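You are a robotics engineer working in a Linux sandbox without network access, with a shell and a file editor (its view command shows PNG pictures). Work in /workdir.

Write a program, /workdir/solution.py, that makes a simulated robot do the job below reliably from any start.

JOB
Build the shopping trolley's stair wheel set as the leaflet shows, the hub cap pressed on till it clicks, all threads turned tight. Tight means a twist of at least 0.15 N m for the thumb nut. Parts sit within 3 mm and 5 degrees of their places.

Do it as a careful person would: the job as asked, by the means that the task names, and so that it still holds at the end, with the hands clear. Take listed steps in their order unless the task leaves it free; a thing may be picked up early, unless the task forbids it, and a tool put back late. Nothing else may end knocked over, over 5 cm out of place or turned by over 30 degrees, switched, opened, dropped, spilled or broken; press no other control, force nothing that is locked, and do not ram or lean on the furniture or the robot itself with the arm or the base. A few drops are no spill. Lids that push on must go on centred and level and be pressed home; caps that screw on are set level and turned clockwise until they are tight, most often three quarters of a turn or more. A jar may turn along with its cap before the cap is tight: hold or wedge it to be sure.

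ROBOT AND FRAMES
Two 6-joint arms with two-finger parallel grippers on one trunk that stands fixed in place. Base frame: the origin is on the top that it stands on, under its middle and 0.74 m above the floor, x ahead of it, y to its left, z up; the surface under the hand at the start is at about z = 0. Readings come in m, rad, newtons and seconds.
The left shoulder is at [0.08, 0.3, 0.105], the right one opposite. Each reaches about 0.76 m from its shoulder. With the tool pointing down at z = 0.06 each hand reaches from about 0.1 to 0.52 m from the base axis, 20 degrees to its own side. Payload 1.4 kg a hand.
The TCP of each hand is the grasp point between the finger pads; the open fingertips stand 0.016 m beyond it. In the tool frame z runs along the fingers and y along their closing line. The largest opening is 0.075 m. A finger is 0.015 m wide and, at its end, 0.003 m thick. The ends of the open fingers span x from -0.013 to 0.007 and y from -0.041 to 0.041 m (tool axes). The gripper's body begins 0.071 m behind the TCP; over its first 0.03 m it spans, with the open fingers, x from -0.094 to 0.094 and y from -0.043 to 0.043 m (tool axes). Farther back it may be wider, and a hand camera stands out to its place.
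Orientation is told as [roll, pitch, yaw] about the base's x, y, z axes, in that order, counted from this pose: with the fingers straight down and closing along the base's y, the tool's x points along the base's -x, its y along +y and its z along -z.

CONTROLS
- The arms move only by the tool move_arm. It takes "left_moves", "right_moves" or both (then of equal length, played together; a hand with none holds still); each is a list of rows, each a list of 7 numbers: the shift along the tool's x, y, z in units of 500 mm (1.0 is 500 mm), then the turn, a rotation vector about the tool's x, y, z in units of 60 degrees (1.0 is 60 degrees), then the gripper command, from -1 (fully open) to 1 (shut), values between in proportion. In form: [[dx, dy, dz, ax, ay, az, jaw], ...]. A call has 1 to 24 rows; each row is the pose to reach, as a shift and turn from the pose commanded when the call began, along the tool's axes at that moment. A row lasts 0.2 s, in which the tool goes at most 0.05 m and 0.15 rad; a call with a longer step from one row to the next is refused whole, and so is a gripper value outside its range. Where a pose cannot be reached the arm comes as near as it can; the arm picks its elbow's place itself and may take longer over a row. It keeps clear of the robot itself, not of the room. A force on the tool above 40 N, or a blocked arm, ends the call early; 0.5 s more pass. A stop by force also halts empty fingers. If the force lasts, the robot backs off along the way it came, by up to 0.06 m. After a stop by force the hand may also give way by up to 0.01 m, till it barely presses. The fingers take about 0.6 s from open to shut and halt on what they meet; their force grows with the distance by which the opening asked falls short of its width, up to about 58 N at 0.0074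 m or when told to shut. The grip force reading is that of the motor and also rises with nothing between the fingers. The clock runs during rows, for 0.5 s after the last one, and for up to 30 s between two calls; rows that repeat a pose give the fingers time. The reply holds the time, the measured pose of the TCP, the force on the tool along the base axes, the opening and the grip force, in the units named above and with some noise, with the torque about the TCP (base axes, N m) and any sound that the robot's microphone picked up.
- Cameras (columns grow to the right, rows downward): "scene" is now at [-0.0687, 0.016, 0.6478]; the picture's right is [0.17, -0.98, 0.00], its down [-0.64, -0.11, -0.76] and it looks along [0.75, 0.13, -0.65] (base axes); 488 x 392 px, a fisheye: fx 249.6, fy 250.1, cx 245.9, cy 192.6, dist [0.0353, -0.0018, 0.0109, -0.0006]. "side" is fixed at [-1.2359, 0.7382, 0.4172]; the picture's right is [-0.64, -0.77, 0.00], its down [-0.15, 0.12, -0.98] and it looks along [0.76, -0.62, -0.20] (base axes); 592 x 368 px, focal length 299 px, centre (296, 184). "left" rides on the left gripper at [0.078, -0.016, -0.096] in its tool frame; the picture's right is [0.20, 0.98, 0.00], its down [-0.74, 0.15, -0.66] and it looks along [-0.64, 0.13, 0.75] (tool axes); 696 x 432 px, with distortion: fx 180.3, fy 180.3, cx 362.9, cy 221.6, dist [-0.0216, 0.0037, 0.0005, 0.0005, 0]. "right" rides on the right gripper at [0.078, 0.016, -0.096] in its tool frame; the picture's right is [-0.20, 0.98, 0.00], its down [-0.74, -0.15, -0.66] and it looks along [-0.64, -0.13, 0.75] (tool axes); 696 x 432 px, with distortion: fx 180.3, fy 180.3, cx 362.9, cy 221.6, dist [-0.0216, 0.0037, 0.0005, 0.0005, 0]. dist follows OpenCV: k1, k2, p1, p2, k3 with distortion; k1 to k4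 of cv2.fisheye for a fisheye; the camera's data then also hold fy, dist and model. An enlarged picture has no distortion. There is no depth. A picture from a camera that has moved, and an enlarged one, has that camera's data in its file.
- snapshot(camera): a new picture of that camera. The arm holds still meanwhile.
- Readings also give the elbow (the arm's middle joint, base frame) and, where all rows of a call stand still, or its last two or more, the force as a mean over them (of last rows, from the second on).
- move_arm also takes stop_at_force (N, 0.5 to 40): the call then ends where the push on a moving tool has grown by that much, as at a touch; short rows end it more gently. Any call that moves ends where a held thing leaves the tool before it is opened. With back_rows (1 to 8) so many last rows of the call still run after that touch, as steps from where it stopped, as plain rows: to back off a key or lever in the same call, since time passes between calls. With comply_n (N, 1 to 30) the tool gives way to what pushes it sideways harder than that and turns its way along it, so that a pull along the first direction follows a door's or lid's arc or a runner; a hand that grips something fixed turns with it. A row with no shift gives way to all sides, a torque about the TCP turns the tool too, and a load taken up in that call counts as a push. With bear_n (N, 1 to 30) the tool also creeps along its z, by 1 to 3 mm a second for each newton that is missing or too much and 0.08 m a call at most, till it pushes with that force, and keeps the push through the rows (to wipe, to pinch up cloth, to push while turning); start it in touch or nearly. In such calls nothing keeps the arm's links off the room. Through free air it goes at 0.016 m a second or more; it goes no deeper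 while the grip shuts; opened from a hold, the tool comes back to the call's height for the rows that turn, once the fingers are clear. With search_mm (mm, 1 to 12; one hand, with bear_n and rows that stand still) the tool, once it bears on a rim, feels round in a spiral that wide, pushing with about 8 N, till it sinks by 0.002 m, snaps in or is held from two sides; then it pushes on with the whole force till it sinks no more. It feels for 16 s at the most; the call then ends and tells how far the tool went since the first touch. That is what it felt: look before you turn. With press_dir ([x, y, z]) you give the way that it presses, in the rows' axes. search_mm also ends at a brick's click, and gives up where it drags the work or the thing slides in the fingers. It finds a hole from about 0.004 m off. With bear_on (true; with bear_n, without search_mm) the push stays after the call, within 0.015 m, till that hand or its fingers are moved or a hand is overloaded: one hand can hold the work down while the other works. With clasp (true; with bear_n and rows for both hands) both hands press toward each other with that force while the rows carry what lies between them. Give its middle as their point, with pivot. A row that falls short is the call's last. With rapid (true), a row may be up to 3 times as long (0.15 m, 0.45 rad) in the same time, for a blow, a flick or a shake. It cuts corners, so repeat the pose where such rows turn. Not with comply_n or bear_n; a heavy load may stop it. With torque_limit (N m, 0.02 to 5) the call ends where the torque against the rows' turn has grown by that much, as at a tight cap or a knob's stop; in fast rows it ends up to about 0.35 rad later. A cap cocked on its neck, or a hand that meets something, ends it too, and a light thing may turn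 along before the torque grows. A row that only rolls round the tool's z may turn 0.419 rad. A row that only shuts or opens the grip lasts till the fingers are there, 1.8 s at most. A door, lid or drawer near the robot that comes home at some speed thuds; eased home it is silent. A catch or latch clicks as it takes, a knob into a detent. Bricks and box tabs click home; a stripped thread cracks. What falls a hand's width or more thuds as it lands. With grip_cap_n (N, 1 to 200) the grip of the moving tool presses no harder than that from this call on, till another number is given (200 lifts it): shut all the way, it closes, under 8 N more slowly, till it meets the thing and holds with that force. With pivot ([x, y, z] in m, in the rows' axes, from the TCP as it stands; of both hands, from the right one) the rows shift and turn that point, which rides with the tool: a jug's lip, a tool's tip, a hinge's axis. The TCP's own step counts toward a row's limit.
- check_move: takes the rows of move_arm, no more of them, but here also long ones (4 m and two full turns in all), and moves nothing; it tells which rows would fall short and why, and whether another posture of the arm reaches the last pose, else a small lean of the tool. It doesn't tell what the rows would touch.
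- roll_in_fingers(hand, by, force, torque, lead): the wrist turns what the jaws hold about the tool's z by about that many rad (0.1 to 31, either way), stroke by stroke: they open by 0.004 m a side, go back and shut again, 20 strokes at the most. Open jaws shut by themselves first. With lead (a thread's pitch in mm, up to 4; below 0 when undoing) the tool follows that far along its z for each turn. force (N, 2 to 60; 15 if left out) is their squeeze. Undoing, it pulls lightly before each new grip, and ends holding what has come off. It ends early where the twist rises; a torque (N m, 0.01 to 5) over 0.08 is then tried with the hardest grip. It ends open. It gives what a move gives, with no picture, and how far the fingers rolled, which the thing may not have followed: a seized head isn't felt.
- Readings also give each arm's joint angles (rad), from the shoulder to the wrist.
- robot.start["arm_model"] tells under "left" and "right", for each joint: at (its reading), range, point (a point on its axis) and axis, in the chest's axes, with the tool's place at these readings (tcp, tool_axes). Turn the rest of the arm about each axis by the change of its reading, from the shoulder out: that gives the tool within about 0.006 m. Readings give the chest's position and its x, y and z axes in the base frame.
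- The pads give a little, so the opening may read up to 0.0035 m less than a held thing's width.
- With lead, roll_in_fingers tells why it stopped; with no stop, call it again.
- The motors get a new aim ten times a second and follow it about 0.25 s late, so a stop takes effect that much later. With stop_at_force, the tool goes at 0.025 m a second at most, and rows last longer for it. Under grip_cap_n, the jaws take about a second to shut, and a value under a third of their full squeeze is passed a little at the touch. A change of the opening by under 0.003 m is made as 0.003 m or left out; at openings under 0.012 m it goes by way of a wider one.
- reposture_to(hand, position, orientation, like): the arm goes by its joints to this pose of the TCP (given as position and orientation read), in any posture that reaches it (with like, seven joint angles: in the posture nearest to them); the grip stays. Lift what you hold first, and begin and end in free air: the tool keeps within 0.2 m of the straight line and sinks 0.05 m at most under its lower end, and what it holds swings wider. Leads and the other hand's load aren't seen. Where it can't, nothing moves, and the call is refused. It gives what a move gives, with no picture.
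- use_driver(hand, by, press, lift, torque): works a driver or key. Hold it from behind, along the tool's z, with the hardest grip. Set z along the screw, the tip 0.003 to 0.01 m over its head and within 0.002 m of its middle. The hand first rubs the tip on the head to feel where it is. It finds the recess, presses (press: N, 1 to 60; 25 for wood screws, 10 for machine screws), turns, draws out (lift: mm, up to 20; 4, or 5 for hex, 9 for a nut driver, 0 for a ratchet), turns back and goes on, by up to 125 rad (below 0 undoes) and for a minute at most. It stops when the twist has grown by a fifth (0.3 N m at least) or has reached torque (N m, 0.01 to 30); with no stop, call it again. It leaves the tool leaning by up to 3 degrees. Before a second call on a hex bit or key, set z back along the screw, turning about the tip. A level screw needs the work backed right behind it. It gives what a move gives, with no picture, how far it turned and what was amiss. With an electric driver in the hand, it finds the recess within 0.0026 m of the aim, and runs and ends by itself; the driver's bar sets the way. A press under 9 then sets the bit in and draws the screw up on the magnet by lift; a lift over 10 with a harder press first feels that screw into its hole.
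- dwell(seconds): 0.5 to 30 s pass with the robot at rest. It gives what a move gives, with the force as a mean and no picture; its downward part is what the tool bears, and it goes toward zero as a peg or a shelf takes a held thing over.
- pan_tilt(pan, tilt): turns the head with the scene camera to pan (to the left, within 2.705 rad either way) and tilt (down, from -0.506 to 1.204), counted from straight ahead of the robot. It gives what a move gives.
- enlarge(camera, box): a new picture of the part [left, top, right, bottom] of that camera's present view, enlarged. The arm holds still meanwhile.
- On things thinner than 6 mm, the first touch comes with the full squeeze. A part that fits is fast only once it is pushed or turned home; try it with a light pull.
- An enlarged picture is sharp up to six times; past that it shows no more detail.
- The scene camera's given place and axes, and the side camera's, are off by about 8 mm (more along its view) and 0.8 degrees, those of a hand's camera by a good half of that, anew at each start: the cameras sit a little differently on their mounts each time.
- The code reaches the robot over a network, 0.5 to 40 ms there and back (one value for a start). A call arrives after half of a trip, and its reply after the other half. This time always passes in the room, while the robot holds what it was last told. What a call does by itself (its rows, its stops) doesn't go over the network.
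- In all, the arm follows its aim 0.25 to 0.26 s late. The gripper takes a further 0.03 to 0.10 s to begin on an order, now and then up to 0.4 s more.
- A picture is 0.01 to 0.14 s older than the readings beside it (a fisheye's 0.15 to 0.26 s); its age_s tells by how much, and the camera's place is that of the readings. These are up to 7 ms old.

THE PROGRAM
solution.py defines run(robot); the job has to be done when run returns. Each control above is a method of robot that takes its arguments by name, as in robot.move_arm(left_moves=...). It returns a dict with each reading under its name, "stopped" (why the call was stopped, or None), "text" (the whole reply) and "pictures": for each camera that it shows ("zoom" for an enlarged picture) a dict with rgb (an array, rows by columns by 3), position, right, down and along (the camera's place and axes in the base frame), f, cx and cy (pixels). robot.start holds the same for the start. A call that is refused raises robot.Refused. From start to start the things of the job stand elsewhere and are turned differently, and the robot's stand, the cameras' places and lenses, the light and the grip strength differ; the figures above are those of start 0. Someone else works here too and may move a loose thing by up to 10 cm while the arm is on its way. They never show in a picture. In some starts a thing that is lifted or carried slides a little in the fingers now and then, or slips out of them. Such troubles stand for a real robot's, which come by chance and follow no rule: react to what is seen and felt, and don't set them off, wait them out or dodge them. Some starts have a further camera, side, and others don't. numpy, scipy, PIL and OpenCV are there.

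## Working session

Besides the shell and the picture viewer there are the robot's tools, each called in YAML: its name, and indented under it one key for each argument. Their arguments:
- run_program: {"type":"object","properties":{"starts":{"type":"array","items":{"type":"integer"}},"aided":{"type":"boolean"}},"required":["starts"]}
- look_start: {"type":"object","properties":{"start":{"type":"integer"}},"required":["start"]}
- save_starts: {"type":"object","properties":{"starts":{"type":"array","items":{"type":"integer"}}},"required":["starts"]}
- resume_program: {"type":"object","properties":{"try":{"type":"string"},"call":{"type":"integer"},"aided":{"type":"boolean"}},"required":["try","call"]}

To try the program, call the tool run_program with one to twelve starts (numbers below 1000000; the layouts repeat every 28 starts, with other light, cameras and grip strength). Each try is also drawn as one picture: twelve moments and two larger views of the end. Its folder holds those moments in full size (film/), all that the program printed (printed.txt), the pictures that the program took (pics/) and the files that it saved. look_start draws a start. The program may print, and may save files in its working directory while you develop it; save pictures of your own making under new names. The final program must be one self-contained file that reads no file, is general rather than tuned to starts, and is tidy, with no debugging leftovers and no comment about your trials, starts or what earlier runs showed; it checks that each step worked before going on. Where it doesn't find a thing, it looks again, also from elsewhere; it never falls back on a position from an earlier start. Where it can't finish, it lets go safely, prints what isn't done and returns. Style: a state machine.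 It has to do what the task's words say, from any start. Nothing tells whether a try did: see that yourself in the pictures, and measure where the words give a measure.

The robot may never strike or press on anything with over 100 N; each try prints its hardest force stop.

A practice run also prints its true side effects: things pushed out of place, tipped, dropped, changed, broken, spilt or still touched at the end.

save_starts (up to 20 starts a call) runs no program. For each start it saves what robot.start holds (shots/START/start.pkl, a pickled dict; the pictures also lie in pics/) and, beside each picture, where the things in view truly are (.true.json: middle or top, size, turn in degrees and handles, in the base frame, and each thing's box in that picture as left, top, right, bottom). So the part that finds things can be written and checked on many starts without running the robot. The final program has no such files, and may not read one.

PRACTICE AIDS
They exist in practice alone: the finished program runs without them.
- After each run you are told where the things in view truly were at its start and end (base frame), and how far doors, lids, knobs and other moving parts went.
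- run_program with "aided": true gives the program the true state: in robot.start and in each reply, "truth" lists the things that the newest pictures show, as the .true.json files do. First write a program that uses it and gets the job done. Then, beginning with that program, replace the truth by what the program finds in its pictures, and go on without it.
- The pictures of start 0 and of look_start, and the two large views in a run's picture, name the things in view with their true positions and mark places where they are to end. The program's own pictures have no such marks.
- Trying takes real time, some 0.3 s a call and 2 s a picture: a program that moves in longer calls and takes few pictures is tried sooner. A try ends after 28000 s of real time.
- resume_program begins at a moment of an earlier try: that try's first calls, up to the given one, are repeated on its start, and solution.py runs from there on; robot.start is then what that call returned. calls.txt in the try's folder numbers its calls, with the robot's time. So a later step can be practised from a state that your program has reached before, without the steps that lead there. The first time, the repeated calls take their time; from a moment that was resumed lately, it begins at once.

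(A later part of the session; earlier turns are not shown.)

```bash
cd /workdir; cat src/70_job.py
```

```text
# ---------------------------------------------------------------------------------------------
# The job, as a state machine: each state gives the next one
# ---------------------------------------------------------------------------------------------

PITCH = 1.25        # of the pins' thread
THREAD_START = 63.3     # the height of a nut's foot as it stands on its pin
CAUGHT = 62.4       # a nut with its foot below this height has caught the thread
NEARLY_DOWN = 57.0  # below this height a full stroke might overtighten it
TIGHT = 0.28        # N m on top of the running twist; 0.15 is asked
THREAD_STIFFNESS = 0.35     # N m per rad, once the nut is down
OUTLOOKS = 9        # how many ways there are to look for a missing part
PATIENCE = 6        # how many troubles in a row are borne
# Where a part is tried, one place after the other: along the camera's view, and across it.
TRIALS = [(0, 0), (0, 0), (-1.3, 0), (1.3, 0), (0, 1.2), (0, -1.2), (-2.6, 0), (2.6, 0)]


class Job(Bench):
    def __init__(self, robot):
        super().__init__(robot)
        self.todo = [(kind, seat) for kind in LEAFLET[1:] for seat in kind.seats]
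        self.leads = []             # where parts seem to be
        self.outlook = 2            # the way to look next for a missing part
        self.arranged = False
        self.engaged = False        # whether the held part is already on its pin
        self.troubles = self.tries = self.regrips = self.righted = 0

    def run(self, state):
        for _ in range(2000):
            try:
                state = state()
            except Trouble as trouble:
                print(f"In '{state.__name__}': {trouble}.")
                self.troubles += 1
                state = self.after_trouble(state)
            if state is None:
                break
        for kind, _ in self.todo:
            print(f"Not done: one {kind.name} is not put on.")
        for _ in self.slack_nuts():
            print("Not done: one thumb nut is not tight.")

    def after_trouble(self, state):
        if state == self.finish:
            return None
        if state == self.give_up:
            return self.finish
        return self.recover if self.troubles <= PATIENCE else self.give_up

    def slack_nuts(self):
        return [part for part in (self.axle.carried if self.axle else [])
                if part.kind is THUMB_NUT and not part.tight]

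    # -- getting to know the table

    def survey(self):
        """Finds the plates with the head camera. The arm nearer to the axle plate is to work."""
        arms = self.arm, self.helper
        for arm in arms:
            arm.park()
        if self.troubles:
            arms[self.troubles % 2].park(0.9)
        self.leads = self.scan(LEAFLET)
        plates = [next((lead for lead in self.leads if lead.kind is kind), None)
                  for kind in (AXLE_PLATE, OUTER_PLATE)]
        log("leads", [(lead.kind.name[:5], truth_of(self, lead)) for lead in self.leads])
        if None in plates:
            raise Trouble("the plates are not to be seen")
        self.axle, self.loose = plates[0], plates[1:]
        self.arm, self.helper = sorted(arms, key=lambda arm: norm(arm.base - plates[0].pose[:2, 3]))
        self.lift_helper()
        return self.calibrate

    def calibrate(self):
        """Views the two plates from several sides, to learn the errors of the arm's readings."""
        arm, axle, outer = self.arm, self.axle, self.loose[0]
        guesses = {axle: axle.pose, outer: outer.pose}
        arm.error, arm.sightings = Arm.ERROR_MEAN, []
        for thing, turn, lean, height, ahead in [
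                (outer, 0, 10, 128, 0), (outer, 0.8, 10, 128, 0), (outer, -0.8, 10, 128, 0),
                (outer, 0, 30, 110, 50), (outer, 0, 0, 80, -30), (axle, 0, 0, 120, 20),
                (axle, 1.0, 0, 110, 20), (axle, -1.0, 0, 110, 20), (axle, 0, 25, 128, 50)]:
            pose = (frame((*thing.pose[:2, 3], height), (0, 0, arm.bearing(thing.pose) + turn))
                    @ tool_pose((ahead, 0, 0), 0, lean * DEG))
            pose = pose if arm.reaches(pose) else arm.aloft(pose)
            if arm.accepts([pose]):
                arm.travel(pose)
                arm.mounted = arm.mounted or arm.calibrate_mount()
                seen = sum(one.thing is thing for one in arm.sightings)
                self.add_sighting(arm, thing, (55, 25, 15)[min(seen, 2)], 100)
        seen = [one.thing for one in arm.sightings]
        if not arm.mounted or len(seen) < 4 or len(set(seen)) < 2 or arm.misfit > 6:
            raise Trouble("the hand's camera did not see the plates well enough")
        self.head_error = frame(np.mean([thing.pose[:3, 3] - guess[:3, 3]
                                         for thing, guess in guesses.items()], axis=0))
        self.leads = [Thing(lead.kind, self.head_error @ lead.pose) for lead in self.leads
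                      if lead.kind.round]
        arm.calibrated = True
        log("plates", truth_of(self, axle), truth_of(self, outer), "head", self.head_error[:3, 3])
        return self.choose

    def search(self):
        """Looks for missing parts: where one was lost, then with the head camera, then with the
        hand's camera all round the arm."""
        arm, outlook = self.arm, self.outlook
        self.outlook += 1
        arm.asked_opening = Arm.OPEN
        if outlook in (1, 2):
            arm.park(0.9 * (outlook - 1))
            leads = self.scan(self.missing())
        else:
            if outlook:
                bearing, out = np.linspace(-1.3, 1.2, OUTLOOKS - 3)[outlook - 3], 260
            else:
                bearing, out = arm.bearing(self.mishap), norm(self.mishap[:2, 3] - arm.base)
            sector = frame((*arm.base, 0), (0, 0, bearing)) @ frame((out, 0, 0))
            arm.travel(arm.lookout(carry(sector, (30, 0, 0))))
            leads = detect([arm.look(carry(sector, [(near, -70, 0), (near + 130, 70, 0)]), 30)
                            for near in (-120, -10)], self.missing())
        if self.mishap is not None:
            leads = [lead for lead in leads if apart(lead.pose, self.mishap) < 300]
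            leads.sort(key=lambda lead: apart(lead.pose, self.mishap) * lead.kind.lies)
        self.leads = leads
        log("leads", [(lead.kind.name[:5], truth_of(self, lead)) for lead in self.leads])
        return self.choose

    def verify(self):
        """Follows up the best lead with the hand's camera."""
        arm, lead, known = self.arm, self.leads.pop(0), self.loose + [self.axle]
        if lead.kind not in self.missing() or any(overlap(lead, thing) for thing in known):
            return self.choose
        self.leads = [other for other in self.leads if other.kind is not lead.kind
                      or apart(other.pose, lead.pose) > (10 if lead.kind.lies else 25)]
        lookout = arm.lookout(lead.pose[:3, 3])
        if arm.accepts([lookout]):
            arm.travel(lookout)
            if (self.sight(lead, 24) and self.sight(lead, 3)
                    and not any(overlap(lead, thing) for thing in known)):
                self.loose.append(lead)
        log("verified", lead in self.loose, lead.kind.name, truth_of(self, lead))
        return self.choose

    # -- deciding

    def choose(self):
        self.part, self.held, self.tries, self.regrips = None, None, 0, 0
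        self.aside = np.zeros(3)
        if self.arm.adrift:
            self.arm.park()
        if self.missing() and (self.leads or self.outlook < OUTLOOKS) and not self.pressed:
            return self.verify if self.leads else self.search
        self.leads = []
        slack = self.slack_nuts()
        ready = [nut for nut in slack if not nut.caught or self.pressed not in (None, nut)]
        if ready:
            self.part = ready[0]
            self.seat = min(THUMB_NUT.seats, key=lambda seat: apart(seat, self.part.pose))
            return self.reach_nut
        if self.pressed:
            return self.unhold
        if not self.todo:
            return self.finish
        kind, self.seat = self.todo[0]
        if not self.arranged or (kind is HUB_CAP and slack):
            return self.arrange
        parts = [thing for thing in self.loose if thing.kind.standing is kind]
        if not parts:
            self.outlook = 1
            raise Trouble(f"no {kind.name} is to be found")
        self.part = min(parts, key=lambda thing: (not thing.laid, thing.kind.lies,
                                                  norm(thing.pose[:2, 3] - self.arm.base)))
        return self.approach

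    # -- putting a part on

    def approach(self):
        arm, part = self.arm, self.part
        grips = list(islice(self.grips_with_room(), 1 if part.laid else 1 + self.troubles))
        if not grips:
            self.arranged = part.kind not in (THUMB_NUT, HUB_CAP)
            raise Trouble(f"there is no room to take the {part.kind.name}")
        self.grip = grips[-1]     # after each trouble another one
        self.width = grip_width(part.kind, self.grip[0])
        arm.asked_opening = self.width + 18
        for gap, slack in ((20, 15), (5, 4)):
            above = raised(grip_pose(part, *self.grip), part.kind.height - part.kind.tips + gap)
            (arm.travel if gap > 10 else arm.move)(above)
            arm.settle(above, gap / 5)
            if not self.sight_twice(part, slack):
                self.loose.remove(part)
                raise Trouble(f"the {part.kind.name} is no longer where it was")
        log("part", truth_of(self, part), "grip", self.grip[0] - arm.bearing(part.pose), self.grip[1] / DEG)
        return self.grasp

    def grasp(self):
        arm, part = self.arm, self.part
        pose = grip_pose(part, *self.grip)
        arm.move(pose, 8.0)
        arm.settle(pose, 0.6, 2 if part.kind.lies else 6)   # so low, the hand may touch the table
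        arm.jaws(0, grip_cap_n=30 if part.kind is THUMB_NUT else 50)
        if not arm.grips(self.width):
            raise Trouble(f"the fingers missed the {part.kind.name}")
        if part.on_peg:
            self.pegs.append(level(part.pose))
        self.taken = Stand(part.kind, part.pose, arm.tool)
        aside, self.held = self.way_out(), inv(arm.tool) @ part.pose
        self.held[1, 3] = 0     # the fingers centre what they take
        if aside.any():
            arm.move(frame((*aside, 2)) @ arm.tool, 6.0)
        arm.move(raised(arm.tool, 35), 6.0)
        self.sight_held()
        return self.bring

    def bring(self):
        kind = self.part.kind
        if kind.lies:
            return self.stand_up
        if kind is THUMB_NUT:
            self.stroke = self.plan_stroke()
        yaw = self.stroke[0] if kind is THUMB_NUT else self.plan_seating(self.held)
        if yaw is None:
            raise Trouble(f"there is no room to put the {kind.name} on")
        self.yaw = yaw
        self.arm.travel(self.on_axis(max(kind.entry, PIN.height) + 12))
        self.sight_held()
        self.sight_axle(8)
        return self.align

    def stand_up(self):
        """Sets a fallen tube down in the open: upright if the grip is steep enough for that, else
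        lying so that it can be taken with such a grip."""
        part = self.part
        self.righted += 1
        if self.righted > 8:
            print(f"The {part.kind.name} does not stand up.")
            return self.give_up
        if self.grip is STEEP_GRIP:
            self.set_down(part.kind.standing, self.held @ part.kind.body[0][1])
        else:
            self.set_down(part.kind, self.held)
        part.laid = part.kind.lies
        return self.choose

    def set_down(self, kind, held):
        """Puts the part in the fingers in the open, as one of this kind that is held so; failing
        that, back where it was taken."""
        arm, part = self.arm, self.part
        kind, place, pose = self.plan_clearing(kind, held) or self.taken
        arm.travel(raised(pose, 15))
        arm.settle(raised(pose, 5), 1.0)
        free = max(arm.push, 0)
        for height in (2, 0) if kind.lies else (2, 0, -2, -4):
            if arm.push < free + 3:
                arm.nudge(raised(pose, height))
        log("set down", six(inv(place) @ arm.tool @ held), "push", arm.push)
        part.kind, part.pose = kind, place
        arm.jaws(self.width + 18)
        self.held = None
        arm.rise(45)

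    def align(self):
        """Brings the part's foot right over its seat, by the hand's camera."""
        arm, hover = self.arm, self.part.kind.entry + 3
        self.aside = carry(frame(spin=(0, 0, self.yaw)), (*TRIALS[self.tries], 0))

        def stands_right(within):
            off, height = self.foot()
            return off < within and height < hover + 1.5 and tilt_of(arm.tool @ self.held) < 2 * DEG

        for attempt in range(25):
            if stands_right(0.7 + 0.03 * attempt):
                self.sight_held()
                if stands_right(0.9 + 0.03 * attempt):
                    return self.enter
            off, height = self.foot()
            arm.nudge(self.on_axis(max(hover, height - (15 if off < 3 else 0))), 0.8)
            self.sight_axle(2)
        raise Trouble("the part does not come over its seat")

    def sink(self, step):
        """Lowers the aim by a step, keeping the part on its axis."""
        self.arm.nudge(self.on_axis(self.foot()[1]), 0.6, step)

    def enter(self):
        """Lowers the part until it is on its pin or stands on it."""
        arm, kind = self.arm, self.part.kind
        free, self.rig.clicked = max(arm.push, 0), False
        for _ in range(10):
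            if self.foot()[1] < kind.entry - 3 or arm.push > free + 6:
                break
            self.sink(2.5)
        if kind is THUMB_NUT:
            return self.catch_thread if abs(self.foot()[1] - kind.entry) < 3 else self.back_off
        return self.push_home if self.foot()[1] < kind.entry - 3 else self.back_off

    def back_off(self):
        """Lifts a part that has missed its pin, to try it again."""
        arm, kind = self.arm, self.part.kind
        self.engaged, self.tries = False, self.tries + 1
        arm.relieve()
        arm.nudge(self.on_axis(max(self.foot()[1], kind.entry) + 4))
        self.sight_held()
        self.sight_axle(2)
        if self.tries >= len(TRIALS):
            raise Trouble(f"the {kind.name} does not go on")
        return self.bring if kind is THUMB_NUT else self.align

    def push_home(self):
        """Pushes the part down: lightly once it is about home, firmly where it sticks, and the cap
        until it clicks. It ends where the part gives way in the fingers."""
        arm, snaps, self.engaged = self.arm, self.part.kind is HUB_CAP, True
        for _ in range(30):
            off, height = self.foot()
            left = height - self.seat[2, 3]
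            enough = 35 if snaps else 30 if left > 1.5 or self.regrips else 10
            if (snaps and self.rig.clicked) or arm.push > enough or left < -3.5 or off > 5:
                break
            if snaps and left < 2.5 and arm.push > 3:
                arm.press(4)
            else:
                self.sink(8 if left > 8 and arm.push < 12 else 4)
        arm.relieve()
        return self.release

    def catch_thread(self):
        """Turns the nut once while pressing lightly, and checks that it has stayed on its pin."""
        self.engaged = True
        self.turn_to(self.stroke[1], self.foot()[1] - 4, 0.146)
        self.arm.relieve()
        self.sight_axle(6)
        self.sight_held()
        self.aside = np.zeros(3)
        off, height = self.foot()
        if off > 2.5 or abs(height - THREAD_START) > 2.5:
            return self.back_off
        self.part.turned = self.stroke[0] - self.stroke[1]
        return self.release

    def release(self):
        arm, part = self.arm, self.part
        part.pose = raised(self.seat, max(0.0, self.foot()[1] - self.seat[2, 3]))
        arm.jaws(part.kind.width + 12)
        self.held, self.engaged = None, False
        self.loose.remove(part)
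        self.axle.carried.append(part)
        arm.rise(30)
        return self.inspect

    def inspect(self):
        """Checks that the part sits where it belongs."""
        part = self.part
        if not self.sight_seated(part):
            self.axle.carried.remove(part)
            raise Trouble(f"the {part.kind.name} did not stay on")
        high = part.pose[2, 3] - self.seat[2, 3] + tilt_of(part.pose) * part.kind.radius
        if part.kind is not THUMB_NUT and (high > 2.3 or (part.kind is HUB_CAP
                                                          and not self.rig.clicked)):
            return self.regrip
        if part.kind is OUTER_PLATE:
            part.pose = self.seat
        self.todo.pop(0)
        self.troubles = 0
        return self.choose

    def regrip(self):
        """Takes a part that sits too high again, from straight above, to push it home."""
        arm, part = self.arm, self.part
        self.regrips += 1
        if self.regrips > 4:
            print(f"The {part.kind.name} does not go home.")
            return self.give_up
        standing = Thing(part.kind, self.axle.pose @ part.pose)
        pose = grip_pose(standing, heading(-arm.tool[:, 0]))
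        arm.move(raised(pose, 30), 8.0)
        arm.move(pose, 8.0)
        arm.settle(pose, 0.6)
        arm.jaws(0, grip_cap_n=58)
        self.axle.carried.remove(part)
        self.loose.append(part)
        self.held, self.aside = inv(arm.tool) @ standing.pose, np.zeros(3)
        return self.push_home

    # -- turning the nuts

    def turn_to(self, yaw, height, pace=0.29):
        """Turns the hand about the seat's axis."""
        arm = self.arm
        yaws = np.linspace(self.yaw, yaw, 1 + int(np.ceil(abs(yaw - self.yaw) / pace)))
        reads = [arm.read_for(self.seat_pose(self.held, one, height))[0] for one in yaws]
        self.yaw = yaw
        arm.play(arm.paced([arm.aim, reads[0]], 6.0) + reads[1:] + 2 * reads[-1:], rapid=True)
        self.check_helper(20)

    def check_helper(self, within):
        if self.pressed and norm(self.helper.tool[:3, 3] - self.post[:3, 3]) > within:
            raise Trouble("the helper's fingers are not on their nut")

    def take_nut(self, force):
        """Goes back round the nut with open fingers and grips it. Gives the nut's height."""
        height = np.clip(self.part.pose[2, 3], self.seat[2, 3], THREAD_START)
        self.turn_to(self.stroke[0], height)
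        self.arm.settle(self.on_axis(height), 1.0, 2)
        self.arm.jaws(0, grip_cap_n=force)
        if not self.arm.grips(THUMB_NUT.width):
            raise Trouble("the nut is not in the fingers")
        return height

    def leave_nut(self):
        self.arm.jaws(THUMB_NUT.width + 14)
        if not self.sight_seated(self.part):
            self.arm.rise(30)
            self.check_nut()

    def check_nut(self):
        if not self.sight_seated(self.part):
            self.axle.carried.remove(self.part)
            self.todo.insert(0, (THUMB_NUT, self.seat))
            raise Trouble("a nut has come off")

    def reach_nut(self):
        arm, height = self.arm, self.part.pose[2, 3]
        self.held = inv(grip_pose(Thing(THUMB_NUT, HOME), 0))
        self.stroke, self.running = self.plan_stroke(), []
        self.yaw, arm.asked_opening = self.stroke[0], THUMB_NUT.width + 14
        over = self.on_axis(height + 25)
        (arm.move if apart(arm.tool, over) < 15 else arm.travel)(over)
        self.check_nut()
        arm.settle(self.on_axis(height + 15), 1.0)
        return self.wind

    def wind(self):
        """One stroke down the thread, while the nut is well above the plate. A set that is not
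        held gets only as many strokes as make the nut catch."""
        nut, angle = self.part, self.stroke[0] - self.stroke[1]
        nut.caught = nut.caught or (nut.turned > 2.5 * np.pi and nut.pose[2, 3] < CAUGHT)
        if nut.caught and not self.pressed:
            self.arm.rise(30)
            return self.choose
        reckoned = THREAD_START - PITCH * nut.turned / (2 * np.pi)
        reckoned = np.clip(reckoned, nut.pose[2, 3] - 1.5, nut.pose[2, 3] + 1.5)
        if nut.caught and reckoned < NEARLY_DOWN:
            return self.tighten
        if len(self.running) * angle > (50 if nut.caught else 20):
            raise Trouble("the nut does not run down its thread")
        height = self.take_nut(30 if nut.caught else 15)
        self.turn_to(self.stroke[1], height - (1.5 if nut.caught else 5))
        nut.turned += angle
        self.running.append(self.arm.twist)
        self.leave_nut()
        log("NUT %.1f %.1f" % (reckoned - PITCH * angle / 2 / np.pi, nut.pose[2, 3]))
        return self.tighten if nut.caught and self.running[-1] > 0.17 else self.wind

    def tighten(self):
        """Turns the nut on with a hard grip, in steps that get shorter as the twist grows."""
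        arm, nut = self.arm, self.part
        running, grown = np.clip(np.median(self.running or [0.06]), 0.02, 0.1), 0.0
        for _ in range(8):
            height = self.take_nut(50)
            for _ in range(25):
                step = np.clip(0.6 * (TIGHT - grown) / THREAD_STIFFNESS, 0.12, 0.5)
                if nut.tight or self.yaw - step < self.stroke[1] - 0.05:
                    break
                self.turn_to(self.yaw - step, height - 1)
                if arm.twist - running > TIGHT:
                    self.rig.call("dwell", seconds=0.5)
                    nut.tight = arm.twist - running > TIGHT - 0.03
                grown = max(grown, arm.twist - running)
                log("TWIST %.2f %.2f" % (self.yaw - self.stroke[0], arm.twist - running))
            if nut.tight:
                print(f"A thumb nut is tight: it holds {arm.twist - running:.2f} N m.")
            self.leave_nut()
            if nut.tight:
                self.troubles = 0
                arm.rise(30)
                return self.choose
        raise Trouble("the nut does not get tight")

    # -- placing and holding the set

    def arrange(self):
        """Slides the axle plate, by its middle, to where both hands can work on it."""
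        arm, axle, slack = self.arm, self.axle, self.slack_nuts()
        nuts = [part for part in axle.carried
                if part.kind is THUMB_NUT and slack and self.todo[0][0] is HUB_CAP]
        arm.travel(arm.lookout(axle.pose[:3, 3]))
        self.sight_axle(8)
        goal, self.to_press = self.plan_place([nut for nut in nuts if nut.tight] or nuts)
        turn = heading((inv(axle.pose) @ goal)[:, 0])
        log("arrange", goal[:2, 3] - axle.pose[:2, 3], turn)
        self.arranged = self.troubles > 1   # a slide that fails is tried twice more
        if apart(goal, axle.pose) > 10 or abs(turn) > 0.12:
            self.slide(goal, turn)
        self.arranged = True
        return self.hold if nuts else self.choose

    def slide(self, goal, turn):
        arm, axle = self.arm, self.axle
        kind, height = (OUTER_PLATE, OUTER_PLATE.seats[0][2, 3]) if axle.carried else (axle.kind, 0)

        def grip(pose, yaw):
            return grip_pose(Thing(kind, level(pose, height + 1)), yaw)

        for yaw in arm.bearing(axle.pose) - turn / 2 + np.array(TURNS):
            ends = [grip(axle.pose, yaw), grip(goal, yaw + turn)]
            if (all(arm.reaches(raised(end, 30)) for end in ends) and arm.accepts(ends)
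                    and (axle.carried or self.has_room(ends[0], kind.width, 40))):
                break
        else:
            raise Trouble("there is no room to take the axle plate")
        arm.asked_opening = kind.width + 18
        arm.travel(raised(grip(axle.pose, yaw), 75 - height - kind.tips))
        self.sight_axle(4)
        arm.move(raised(grip(axle.pose, yaw), 14), 8.0)
        arm.settle(raised(grip(axle.pose, yaw), 14), 1.0)
        if not self.sight_twice(axle, 4):
            raise Trouble("the axle plate is no longer where it was")
        arm.move(grip(axle.pose, yaw), 8.0)
        arm.settle(grip(axle.pose, yaw), 0.8)
        arm.jaws(0, grip_cap_n=30)
        if not arm.grips(kind.width):
            raise Trouble("the fingers missed the axle plate's middle")
        held = inv(arm.tool) @ axle.pose
        try:
            arm.move(goal @ inv(held), 8.0)
        finally:
            axle.pose = level(arm.tool @ held)
        arm.jaws(kind.width + 12)
        arm.rise(75 - height - kind.tips)
        self.sight_axle(10)
        log("arranged", truth_of(self, axle))

    def hold(self):
        """The helper finds the nut that points at it, and presses on it."""
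        arm, helper, nut = self.arm, self.helper, self.to_press
        away = self.axle.pose[:2, 3] - helper.base
        arm.travel(arm.lookout(self.axle.pose[:2, 3] + 110 * away / norm(away)))
        pose, seen = self.pressing_pose(nut), 0
        standing, helper.sightings = Thing(AXLE_PLATE, self.axle.pose, self.axle.carried), []
        helper.travel(helper.lookout(self.axle.pose[:3, 3]))
        helper.mounted = helper.mounted or helper.calibrate_mount()
        if not helper.mounted:
            raise Trouble("the helper does not see its fingers")
        seen += self.add_sighting(helper, standing, 50, 0.01)
        helper.jaws(0, grip_cap_n=20)
        for back, height in ((80, 40), (0, 70), (0, 35), (0, 14)):
            (helper.travel if back else helper.move)(raised(pose @ frame((0, 0, -back)), height))
            seen += self.add_sighting(helper, standing, (50, 30, 15, 10, 10)[seen], 0.01)
            if seen < 2 and not back:
                raise Trouble("the helper does not see the set")
        helper.settle(raised(pose, 6), 1.5)
        self.pressed, self.post = nut, pose
        helper.nudge(raised(pose, -3))
        for force in (3, 4):
            helper.press(force)
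            log("HOLD", force, six(inv(pose) @ helper.tool), helper.tool[:3, 3] - pose[:3, 3])
            self.check_helper(12)
        return self.choose

    def unhold(self):
        self.lift_helper()
        return self.choose

    def lift_helper(self):
        helper = self.helper
        if self.pressed:
            helper.relieve()
            self.pressed = None
            helper.rise(40)
        helper.asked_opening = Arm.OPEN
        helper.park(height=430)

    # -- troubles, and the end

    def recover(self):
        """Gets the hands clear, and goes on from what is then the case."""
        arm, part, self.tries = self.arm, self.part, 0
        if not arm.calibrated:
            return self.survey
        arm.relieve()
        if self.in_hand and arm.grips(self.width):
            if self.engaged:
                return self.release
            arm.move(arm.aloft(arm.tool), 8.0)
            return self.bring
        if self.in_hand:
            self.loose.remove(part)
        if part:
            self.outlook, self.mishap = 0, arm.tool
        arm.jaws(min(arm.opening + 14, Arm.OPEN))
        self.held, self.engaged = None, False
        arm.move(arm.aloft(arm.tool), 10.0)
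        self.lift_helper()
        if part in self.axle.carried and self.todo[0][1] is self.seat:
            return self.inspect
        return self.choose

    def give_up(self):
        """Sets down what is in the hand."""
        self.arm.relieve()
        if self.in_hand and not self.engaged:
            self.set_down(self.part.kind, self.held)
        return self.finish

    def finish(self):
        """Lets go, and draws both hands clear."""
        self.arm.jaws(min(self.arm.opening + 14, Arm.OPEN))
        self.lift_helper()
        self.arm.park()


def run(robot):
    job = Job(robot)
    job.run(job.survey)
```

```bash
cd /workdir; cat src/60_bench.py
```

```text
# ---------------------------------------------------------------------------------------------
# What is known of the table, how it is measured, and where the hands can go
# ---------------------------------------------------------------------------------------------

TURNS = (0, 0.3, -0.3, 0.6, -0.6, 0.9, -0.9, 1.2, -1.2, 1.5, -1.5)
LEANS = np.array([0, 6, 12, 18, 24, 30, 36]) * DEG
STEEP_GRIP = 0.0, -40 * DEG, 13.0   # from this grip a fallen tube can be turned upright
PIN_RANGE = 175.0, 390.0    # from the arm's base: here the hand can turn freely over a pin

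Stand = namedtuple("Stand", "kind place tool")
Stand.__doc__ = """A part on the table, and the pose of the tool that has it there."""


def grip_pose(thing, yaw, lean=0.0, along=0.0):
    """The tool's pose for taking a thing. A fallen tube is taken this far along from its middle,
    with the yaw counted from its axis."""
    kind = thing.kind
    if kind.lies:
        pinch = carry(thing.pose, (along, 0, kind.width / 2))
        pose = tool_pose(pinch, heading(thing.pose[:, 0]) + yaw, lean) @ frame((-1.5, 0, -9))
        return clear_above(pose, max(0.0, pinch[2] - kind.width / 2))
    half = (kind.height - kind.tips) / 2
    pinch = carry(thing.pose, (0, 0, kind.tips + half * np.cos(lean) + 6.5 * np.sin(lean)))
    return tool_pose(pinch, yaw, lean) @ frame((-0.5, 0, half - Fingers.tip))


def grip_width(kind, yaw):
    """The width between the fingers. A fallen tube is taken across or by its ends."""
    return kind.standing.height if kind.lies and abs(np.cos(yaw)) < 0.5 else kind.width


def clear_above(pose, ground):
    """The tool's pose, raised as far as needed to keep the hand off the ground."""
    return raised(pose, max(0.0, ground + 1.6 - carry(pose, Fingers(60).hull())[:, 2].min()))


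class Bench:
    """One arm does the work; the other, the helper, holds the set while nuts are tightened."""

    def __init__(self, robot):
        self.rig = Rig(robot)
        self.arm, self.helper = self.rig.arms
        self.axle = None        # the axle plate, with all that is on it
        self.loose = []         # the other parts
        self.pegs = []          # the bare pegs of the board
        self.bare = False       # which cells of the table were seen to be bare
        self.head_error = HOME  # what puts the head camera's findings right
        self.mishap = None      # the hand's pose when something last went wrong with a part
        self.part = None        # the part that is being worked on
        self.seat = None        # its place, in the axle plate's frame
        self.held = None        # its pose in the tool's frame
        self.width = 0.0        # its width between the fingers
        self.taken = None       # where it was taken
        self.yaw = 0.0          # the hand's yaw over the seat
        self.aside = np.zeros(3)    # how far beside the measured seat the part is to be tried
        self.pressed = None     # the nut on which the helper presses
        self.post = None        # the helper's pose for that

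    @property
    def in_hand(self):
        return self.held is not None and self.part in self.loose

    def missing(self):
        """The kinds of which not all parts are known."""
        known = [thing.kind.standing for thing in self.loose + [self.axle] + self.axle.carried]
        kinds = LEAFLET if self.mishap is None else LEAFLET + [FALLEN_SPACER, FALLEN_BUSH]
        return [kind for kind in kinds if known.count(kind.standing) < len(kind.seats)]

    def obstacles(self, *but):
        """The shapes of all that stands on the table, but for some things."""
        things = [thing for thing in self.loose + [self.axle] if thing not in but]
        pegs = self.pegs + [level(thing.pose) for thing in things if thing.on_peg]
        return [piece for thing in things for piece in thing.placed] + [(PEG, peg) for peg in pegs]

    def over_board(self, pose):
        pegs = self.pegs + [thing.pose for thing in self.loose if thing.on_peg]
        return any(apart((one + other) / 2, pose) < 24 for one, other in product(pegs, pegs))

    # -- seeing

    def scan(self, kinds):
        """Where the head camera seems to see things of these kinds."""
        pictures = self.rig.scan()
        self.bare = self.bare | bare_cells(pictures)
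        return [Thing(lead.kind, self.head_error @ lead.pose) for lead in detect(pictures, kinds)]

    def hiders(self, picture, thing):
        """All that may stand between the camera and a thing."""
        pieces = list(picture.fingers)
        if self.in_hand:
            self.part.pose = picture.tool @ self.held
        if self.pressed:
            pieces.append((Fingers(0), self.helper.tool))
        return pieces + [piece for other in self.loose + [self.axle]
                         if other is not thing and apart(other.pose, thing.pose) < 200
                         for piece in other.placed]

    def sight(self, thing, slack):
        """Measures a thing that stands within slack mm of its known place. Gives the picture, or
        None if the thing is not there."""
        kind = thing.kind
        turn = 0 if kind.round else np.clip(slack / 2, 8 if kind.lies else 1.5, 20)
        picture = self.arm.look(extent(thing.placed), slack + 4)
        hiders = self.hiders(picture, thing)
        sag = max(0.0, norm(picture.tool[:2, 3] - self.arm.base) - 380) / 30
        spread = six_of(slack + sag, 0.4 + sag, 0.3 + sag / 5, turn + 0.01)
        if kind.lies:   # on the table, on the peg board or aslant between them
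            spread[[2, 4]] = 2.5, 5 * DEG
        body = thing.body if slack > 10 else thing.firm_body
        fits = [fit([picture], body, along_sight(thing.pose, picture.eye, stand)
                    if kind.standing.stand else level(thing.pose), spread,
                    six_of(slack, 0, 0, turn), hiders=hiders)
                for stand in {kind.standing.stand, 0}]
        if kind.lies:
            fits = [one for one in fits
                    if (one.pose[2, 3] > 6) == self.over_board(one.pose)] or fits
        found = max(fits, key=lambda one: one.match + 0.005 * one.pose[2, 3] * kind.round)
        if found.match < 0.55 or found.count < 15:
            return None
        thing.pose = found.pose
        return picture

    def sight_twice(self, thing, slack):
        """Like sight, with a second look once the arm has come to rest."""
        picture = self.sight(thing, slack)
        if not picture:
            self.rig.call("dwell", seconds=0.7)
        return picture or self.sight(thing, slack)

    def sight_axle(self, slack):
        """Measures the axle plate, and looks farther if it has been moved. Gives the picture."""
        start, picture = self.axle.pose, self.sight_twice(self.axle, slack)
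        for turn, x, y in product((0, 0.7, -0.7), (0, -70, 70), (0, -70, 70)):
            if not picture:
                self.axle.pose = frame((x, y, 0)) @ start @ frame(spin=(0, 0, turn))
                picture = self.sight(self.axle, 40) and self.sight(self.axle, 4)
        if not picture:
            self.axle.pose = start
            raise Trouble("the axle plate is not to be seen")
        return picture

    def sight_seated(self, part):
        """Measures how a part sits on the axle plate. Tells whether it is there."""
        axle, picture = self.axle, self.sight_axle(4)
        rest = Thing(axle.kind, axle.pose, [other for other in axle.carried if other is not part])
        play = 0.35 if part.kind is THUMB_NUT else 0.6
        guess = axle.pose @ raised(self.seat, part.pose[2, 3] - self.seat[2, 3])
        found = fit([picture], part.body, guess,
                    six_of(play, 2, play, 0.01 if part.kind.round else 0.5), six_of(play, 6, 0, 0),
                    hiders=self.hiders(picture, axle) + rest.placed)
        if found.match > 0.5:
            part.pose = inv(axle.pose) @ found.pose
        log("SITS", part.kind.name, six(inv(self.seat) @ part.pose), truth_of(self, part))
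        return found.match > 0.5

    def sight_held(self):
        """Measures how the part lies in the fingers, where it may have slid and tilted."""
        arm, kind = self.arm, self.part.kind
        if not arm.grips(self.width):
            raise Trouble(f"the {kind.name} is not in the fingers")
        picture = arm.look(extent(placed(kind.body, arm.tool @ self.held)), 10)
        spread = np.r_[3, 0.5, 3, DEG * np.array([0.7, 5, 0.01 if kind.round else 2])]
        for reach in ([5, 0, 7, 0, 0, 0], [9, 2, 12, 0, 12 * DEG, 0]):
            found = fit([picture], kind.body, picture.tool @ self.held, spread, reach,
                        picture.tool @ frame((0, 0, 10)), self.hiders(picture, self.part))
            if found.match > 0.6:
                break
        if found.match < 0.5:
            raise Trouble(f"the {kind.name} does not lie in the fingers as it should")
        held = inv(picture.tool) @ found.pose
        slid = norm(held[:3, 3] - self.held[:3, 3]) > 1
        log("SLID" if slid else "held", six(held), "moved", held[:3, 3] - self.held[:3, 3])
        self.held = held if slid else between(self.held, held, 0.6)

    def add_sighting(self, arm, thing, slack, leeway):
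        """Improves an arm's calibration by one view of a thing. Tells whether it saw the thing."""
        picture = arm.look(extent(thing.placed), slack + 10)
        found = recognise(picture, thing, slack)
        if found:
            arm.sightings.append(Sighting(arm.joints, picture.read, thing,
                                          inv(picture.camera) @ found.pose, found.doubt))
            arm.calibrate_joints(leeway)
        return bool(found)

    def foot(self):
        """How far the held part's foot is off its seat's axis, and its height."""
        lack = inv(self.on_axis(0) @ self.held) @ self.arm.tool @ self.held
        turn = 0 if self.part.kind.round else abs(heading(lack[:, 0])) * Star.arm
        log("foot", six(lack), "push %.1f" % self.arm.push)
        return norm(lack[:2, 3]) + 0.5 * turn, lack[2, 3]

    # -- planning

    def has_room(self, pose, width, rise, margin=3.0, depth=6.0):
        """Whether the hand, opened for this width, can sink to a pose from rise mm above it, and
        be aimed deeper by depth."""
        arm = self.arm
        hand = carry(pose, Fingers(width + 18).hull())
        if (hand[:, 2].min() < 1.5 or inside(self.obstacles(self.part), hand, margin).any()
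                or not arm.reaches(pose) or not arm.reaches(raised(pose, rise))):
            return False
        inward = frame(np.r_[8 * (arm.base - pose[:2, 3]) / norm(arm.base - pose[:2, 3]), -depth])
        return arm.accepts([arm.aloft(pose), raised(pose, rise), pose, inward @ pose])

    def clear_of_helper(self, pose):
        other = KDTree(carry(self.helper.tool, Fingers(0).hull()))
        return other.query(carry(pose, Fingers(40).hull()))[0].min() > 10

    def way_out(self):
        """The shift that draws the part out from under the wheels of the set."""
        outline, shift = extent(self.part.placed)[:, :2], np.zeros(2)
        hubs = [(self.axle.pose @ wheel.pose)[:2, 3] for wheel in self.axle.carried
                if wheel.kind is TROLLEY_WHEEL]
        for hub in 3 * hubs:
            away = self.part.pose[:2, 3] + shift - hub
            lack = WHEEL.radius + 5 - norm(outline + shift - hub, axis=1).min()
            shift += max(lack, 0) * away / norm(away)
        return shift

    def seat_pose(self, held, yaw, height):
        """The tool's pose that holds the part upright over its seat, its foot at this height."""
        kind = self.part.kind
        mouth = self.axle.pose @ raised(self.seat, kind.entry - self.seat[2, 3])
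        upright = level(mouth, mouth[2, 3] + height - kind.entry)
        lack = yaw - heading(-(upright @ inv(held))[:, 0])
        if not kind.round:
            lack = THIRD * np.round(lack / THIRD)
        return frame(self.aside) @ upright @ frame(spin=(0, 0, lack)) @ inv(held)

    def on_axis(self, height):
        return self.seat_pose(self.held, self.yaw, height)

    def plan_seating(self, held):
        """The hand's yaw for putting on a part that it holds so; None if there is none."""
        kind, height = self.part.kind, self.seat[2, 3]
        turns = TURNS if kind.round else (0, 1.0, -1.0)
        for (margin, depth), turn in product([(2, 35), (2, 6), (-1.5, 6)], turns):
            yaw = self.arm.bearing(self.axle.pose @ self.seat) + turn
            if self.has_room(self.seat_pose(held, yaw, height), kind.width,
                             kind.entry + 8 - height, margin, depth):
                return yaw
        return None

    def grips_with_room(self):
        """The ways to take the part, the best first: arguments for grip_pose."""
        part, bearing = self.part, self.arm.bearing(self.part.pose)
        if part.kind.lies:
            ahead = np.pi * (np.cos(heading(part.pose[:, 0]) - bearing) < 0)
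            places = [*product((0, np.pi), (0, 12, -12)), (np.pi / 2, 0), (-np.pi / 2, 0)]
            ways = [(1.0, STEEP_GRIP)] * part.laid + [
                (margin, (ahead + turn, lean * DEG, along)) for margin, lean, (turn, along)
                in product((1, -2), (0, 15, -15, 28, -28, 40), places)]
        else:
            ways = [(3.0, (bearing + turn, lean)) for lean, turn in product(LEANS, TURNS)]
        for margin, grip in ways:
            pose = grip_pose(part, *grip)
            if self.has_room(pose, grip_width(part.kind, grip[0]), 35, margin) and (
                    part.kind is not OUTER_PLATE
                    or self.plan_seating(inv(pose) @ part.pose) is not None):
                yield grip

    def plan_clearing(self, kind, held):
        """Plans to set down, well in the open, a part that is held so. A tube that is laid down has
        to leave room for the steep grip. Gives None if there is no such place."""
        arm, hull, options = self.arm, Fingers(self.width + 18).hull()[::5], []
        clearance = CELL * distance_transform_edt(np.pad(self.bare, 1))
        yaw = heading(-inv(held)[:, 0])
        for turn in (-1.7, -1.4, 1.4, 1.7) if kind.lies else TURNS:
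            new_yaw = wrapped(yaw + turn / 2, np.pi) - turn / 2 if kind.lies else 0
            grips = [clear_above(frame(spin=(0, 0, new_yaw - yaw)) @ inv(held), 0)]
            grips += [grip_pose(Thing(kind, HOME), *STEEP_GRIP)] * kind.lies
            points = np.concatenate([carry(one, hull) for one in grips] + [extent(kind.body)])
            for out, bearing in product(range(200, 370, 30), np.linspace(-1.5, 1.5, 25)):
                place = frame((*arm.base, 0), (0, 0, bearing)) @ frame((out, 0, 0), (0, 0, turn))
                low = carry(inv(self.head_error) @ place, points[points[:, 2] < 80])
                cell = np.rint((low - TABLE[0, 0])[:, :2] / CELL).astype(int) + 1
                room = clearance[tuple(cell.clip(0, np.array(clearance.shape) - 1).T)].clip(0, 40)
                options.append((room.mean() + room.min(), place, grips))
        for _, place, grips in sorted(options, key=lambda option: -option[0]):
            if (all(self.has_room(place @ one, self.width, 45, 8.0, 0.0) for one in grips)
                    and not inside(self.obstacles(self.part), place[None, :3, 3], kind.radius + 5)):
                log("clearing", six(place))
                return Stand(kind, place, place @ grips[0])
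        return None

    def plan_stroke(self):
        """The yaws at which the longest clockwise stroke round the seat's pin starts and ends."""
        bearing, runs = self.arm.bearing(self.axle.pose @ self.seat), [[]]
        for yaw in bearing + np.linspace(1.55, -1.55, 11):
            pose = self.seat_pose(self.held, yaw, self.seat[2, 3] - 2)
            if (self.arm.reaches(raised(pose, 20)) and self.clear_of_helper(pose)
                    and self.arm.accepts([raised(pose, 20), pose])):
                runs[-1].append(yaw)
            else:
                runs.append([])
        longest = max(runs, key=len)
        log("stroke range", np.array(longest) - bearing)
        if len(longest) < 3:
            raise Trouble("there is no room to turn the nut")
        return longest[0], longest[-1]

    def plan_place(self, nuts):
        """The pose nearest to its own at which the axle plate's pins are all in easy reach. If
        nuts are given, one of them is to point at the helper: that one is given with the pose."""
        hub = self.axle.pose[:2, 3]
        radius = Star.arm + (WHEEL.radius if self.axle.carried else Star.tip)
        shifts = np.arange(-80, 81, 8.0)
        x, y, turn = np.array(list(product(shifts, shifts, np.linspace(-2.4, 2.4, 49)))).T
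        poses = frame(np.c_[x, y, 0 * x]) @ self.axle.pose @ frame(spin=np.outer(turn, (0, 0, 1)))
        hubs, pins = poses[:, :2, 3], (poses[:, None] @ np.array(AXLES))[..., :2, 3]
        reach = norm(pins - self.arm.base, axis=2)
        awkward = np.maximum(PIN_RANGE[0] - reach, 0) + np.maximum(reach - PIN_RANGE[1], 0)
        others = KDTree(extent(self.obstacles(self.axle))[:, :2])
        crowded = np.maximum(radius + 6 - others.query(hubs)[0],
                             WHEEL.radius + 6 - others.query(pins)[0].min(1)).clip(0)
        cost = norm(hubs - hub, axis=1) + 12 * np.abs(turn) + 20 * crowded
        plans = [] if nuts else [(cost + 4 * awkward.max(1), None)]
        for nut in nuts:
            pin = int(np.argmin([apart(nut.pose, axle) for axle in AXLES]))
            askew = np.abs(wrapped(heading((pins[:, pin] - hubs).T)
                                   - heading((self.helper.base - hubs).T)))
            plans.append((cost + 4 * np.delete(awkward, pin, 1).max(1)
                          + 400 * np.maximum(askew - 0.08, 0), nut))
        cost, nut = min(plans, key=lambda plan: plan[0].min())
        return level(poses[cost.argmin()]), nut

    def pressing_pose(self, nut):
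        """The pose in which the helper's shut fingers touch the top of a nut. They come in flat and
        on edge, to leave the other hand room."""
        top = self.axle.pose @ raised(nut.pose, NUT.height)
        leaning = tool_pose(top[:3, 3], self.helper.bearing(top), 52 * DEG)
        rolled = min((leaning @ frame(spin=(0, 0, roll)) for roll in (-np.pi / 2, np.pi / 2)),
                     key=lambda pose: pose[0, 0])
        return rolled @ frame((-1.5, 2.8 * np.sign(rolled[2, 1]), -Fingers.tip))
```

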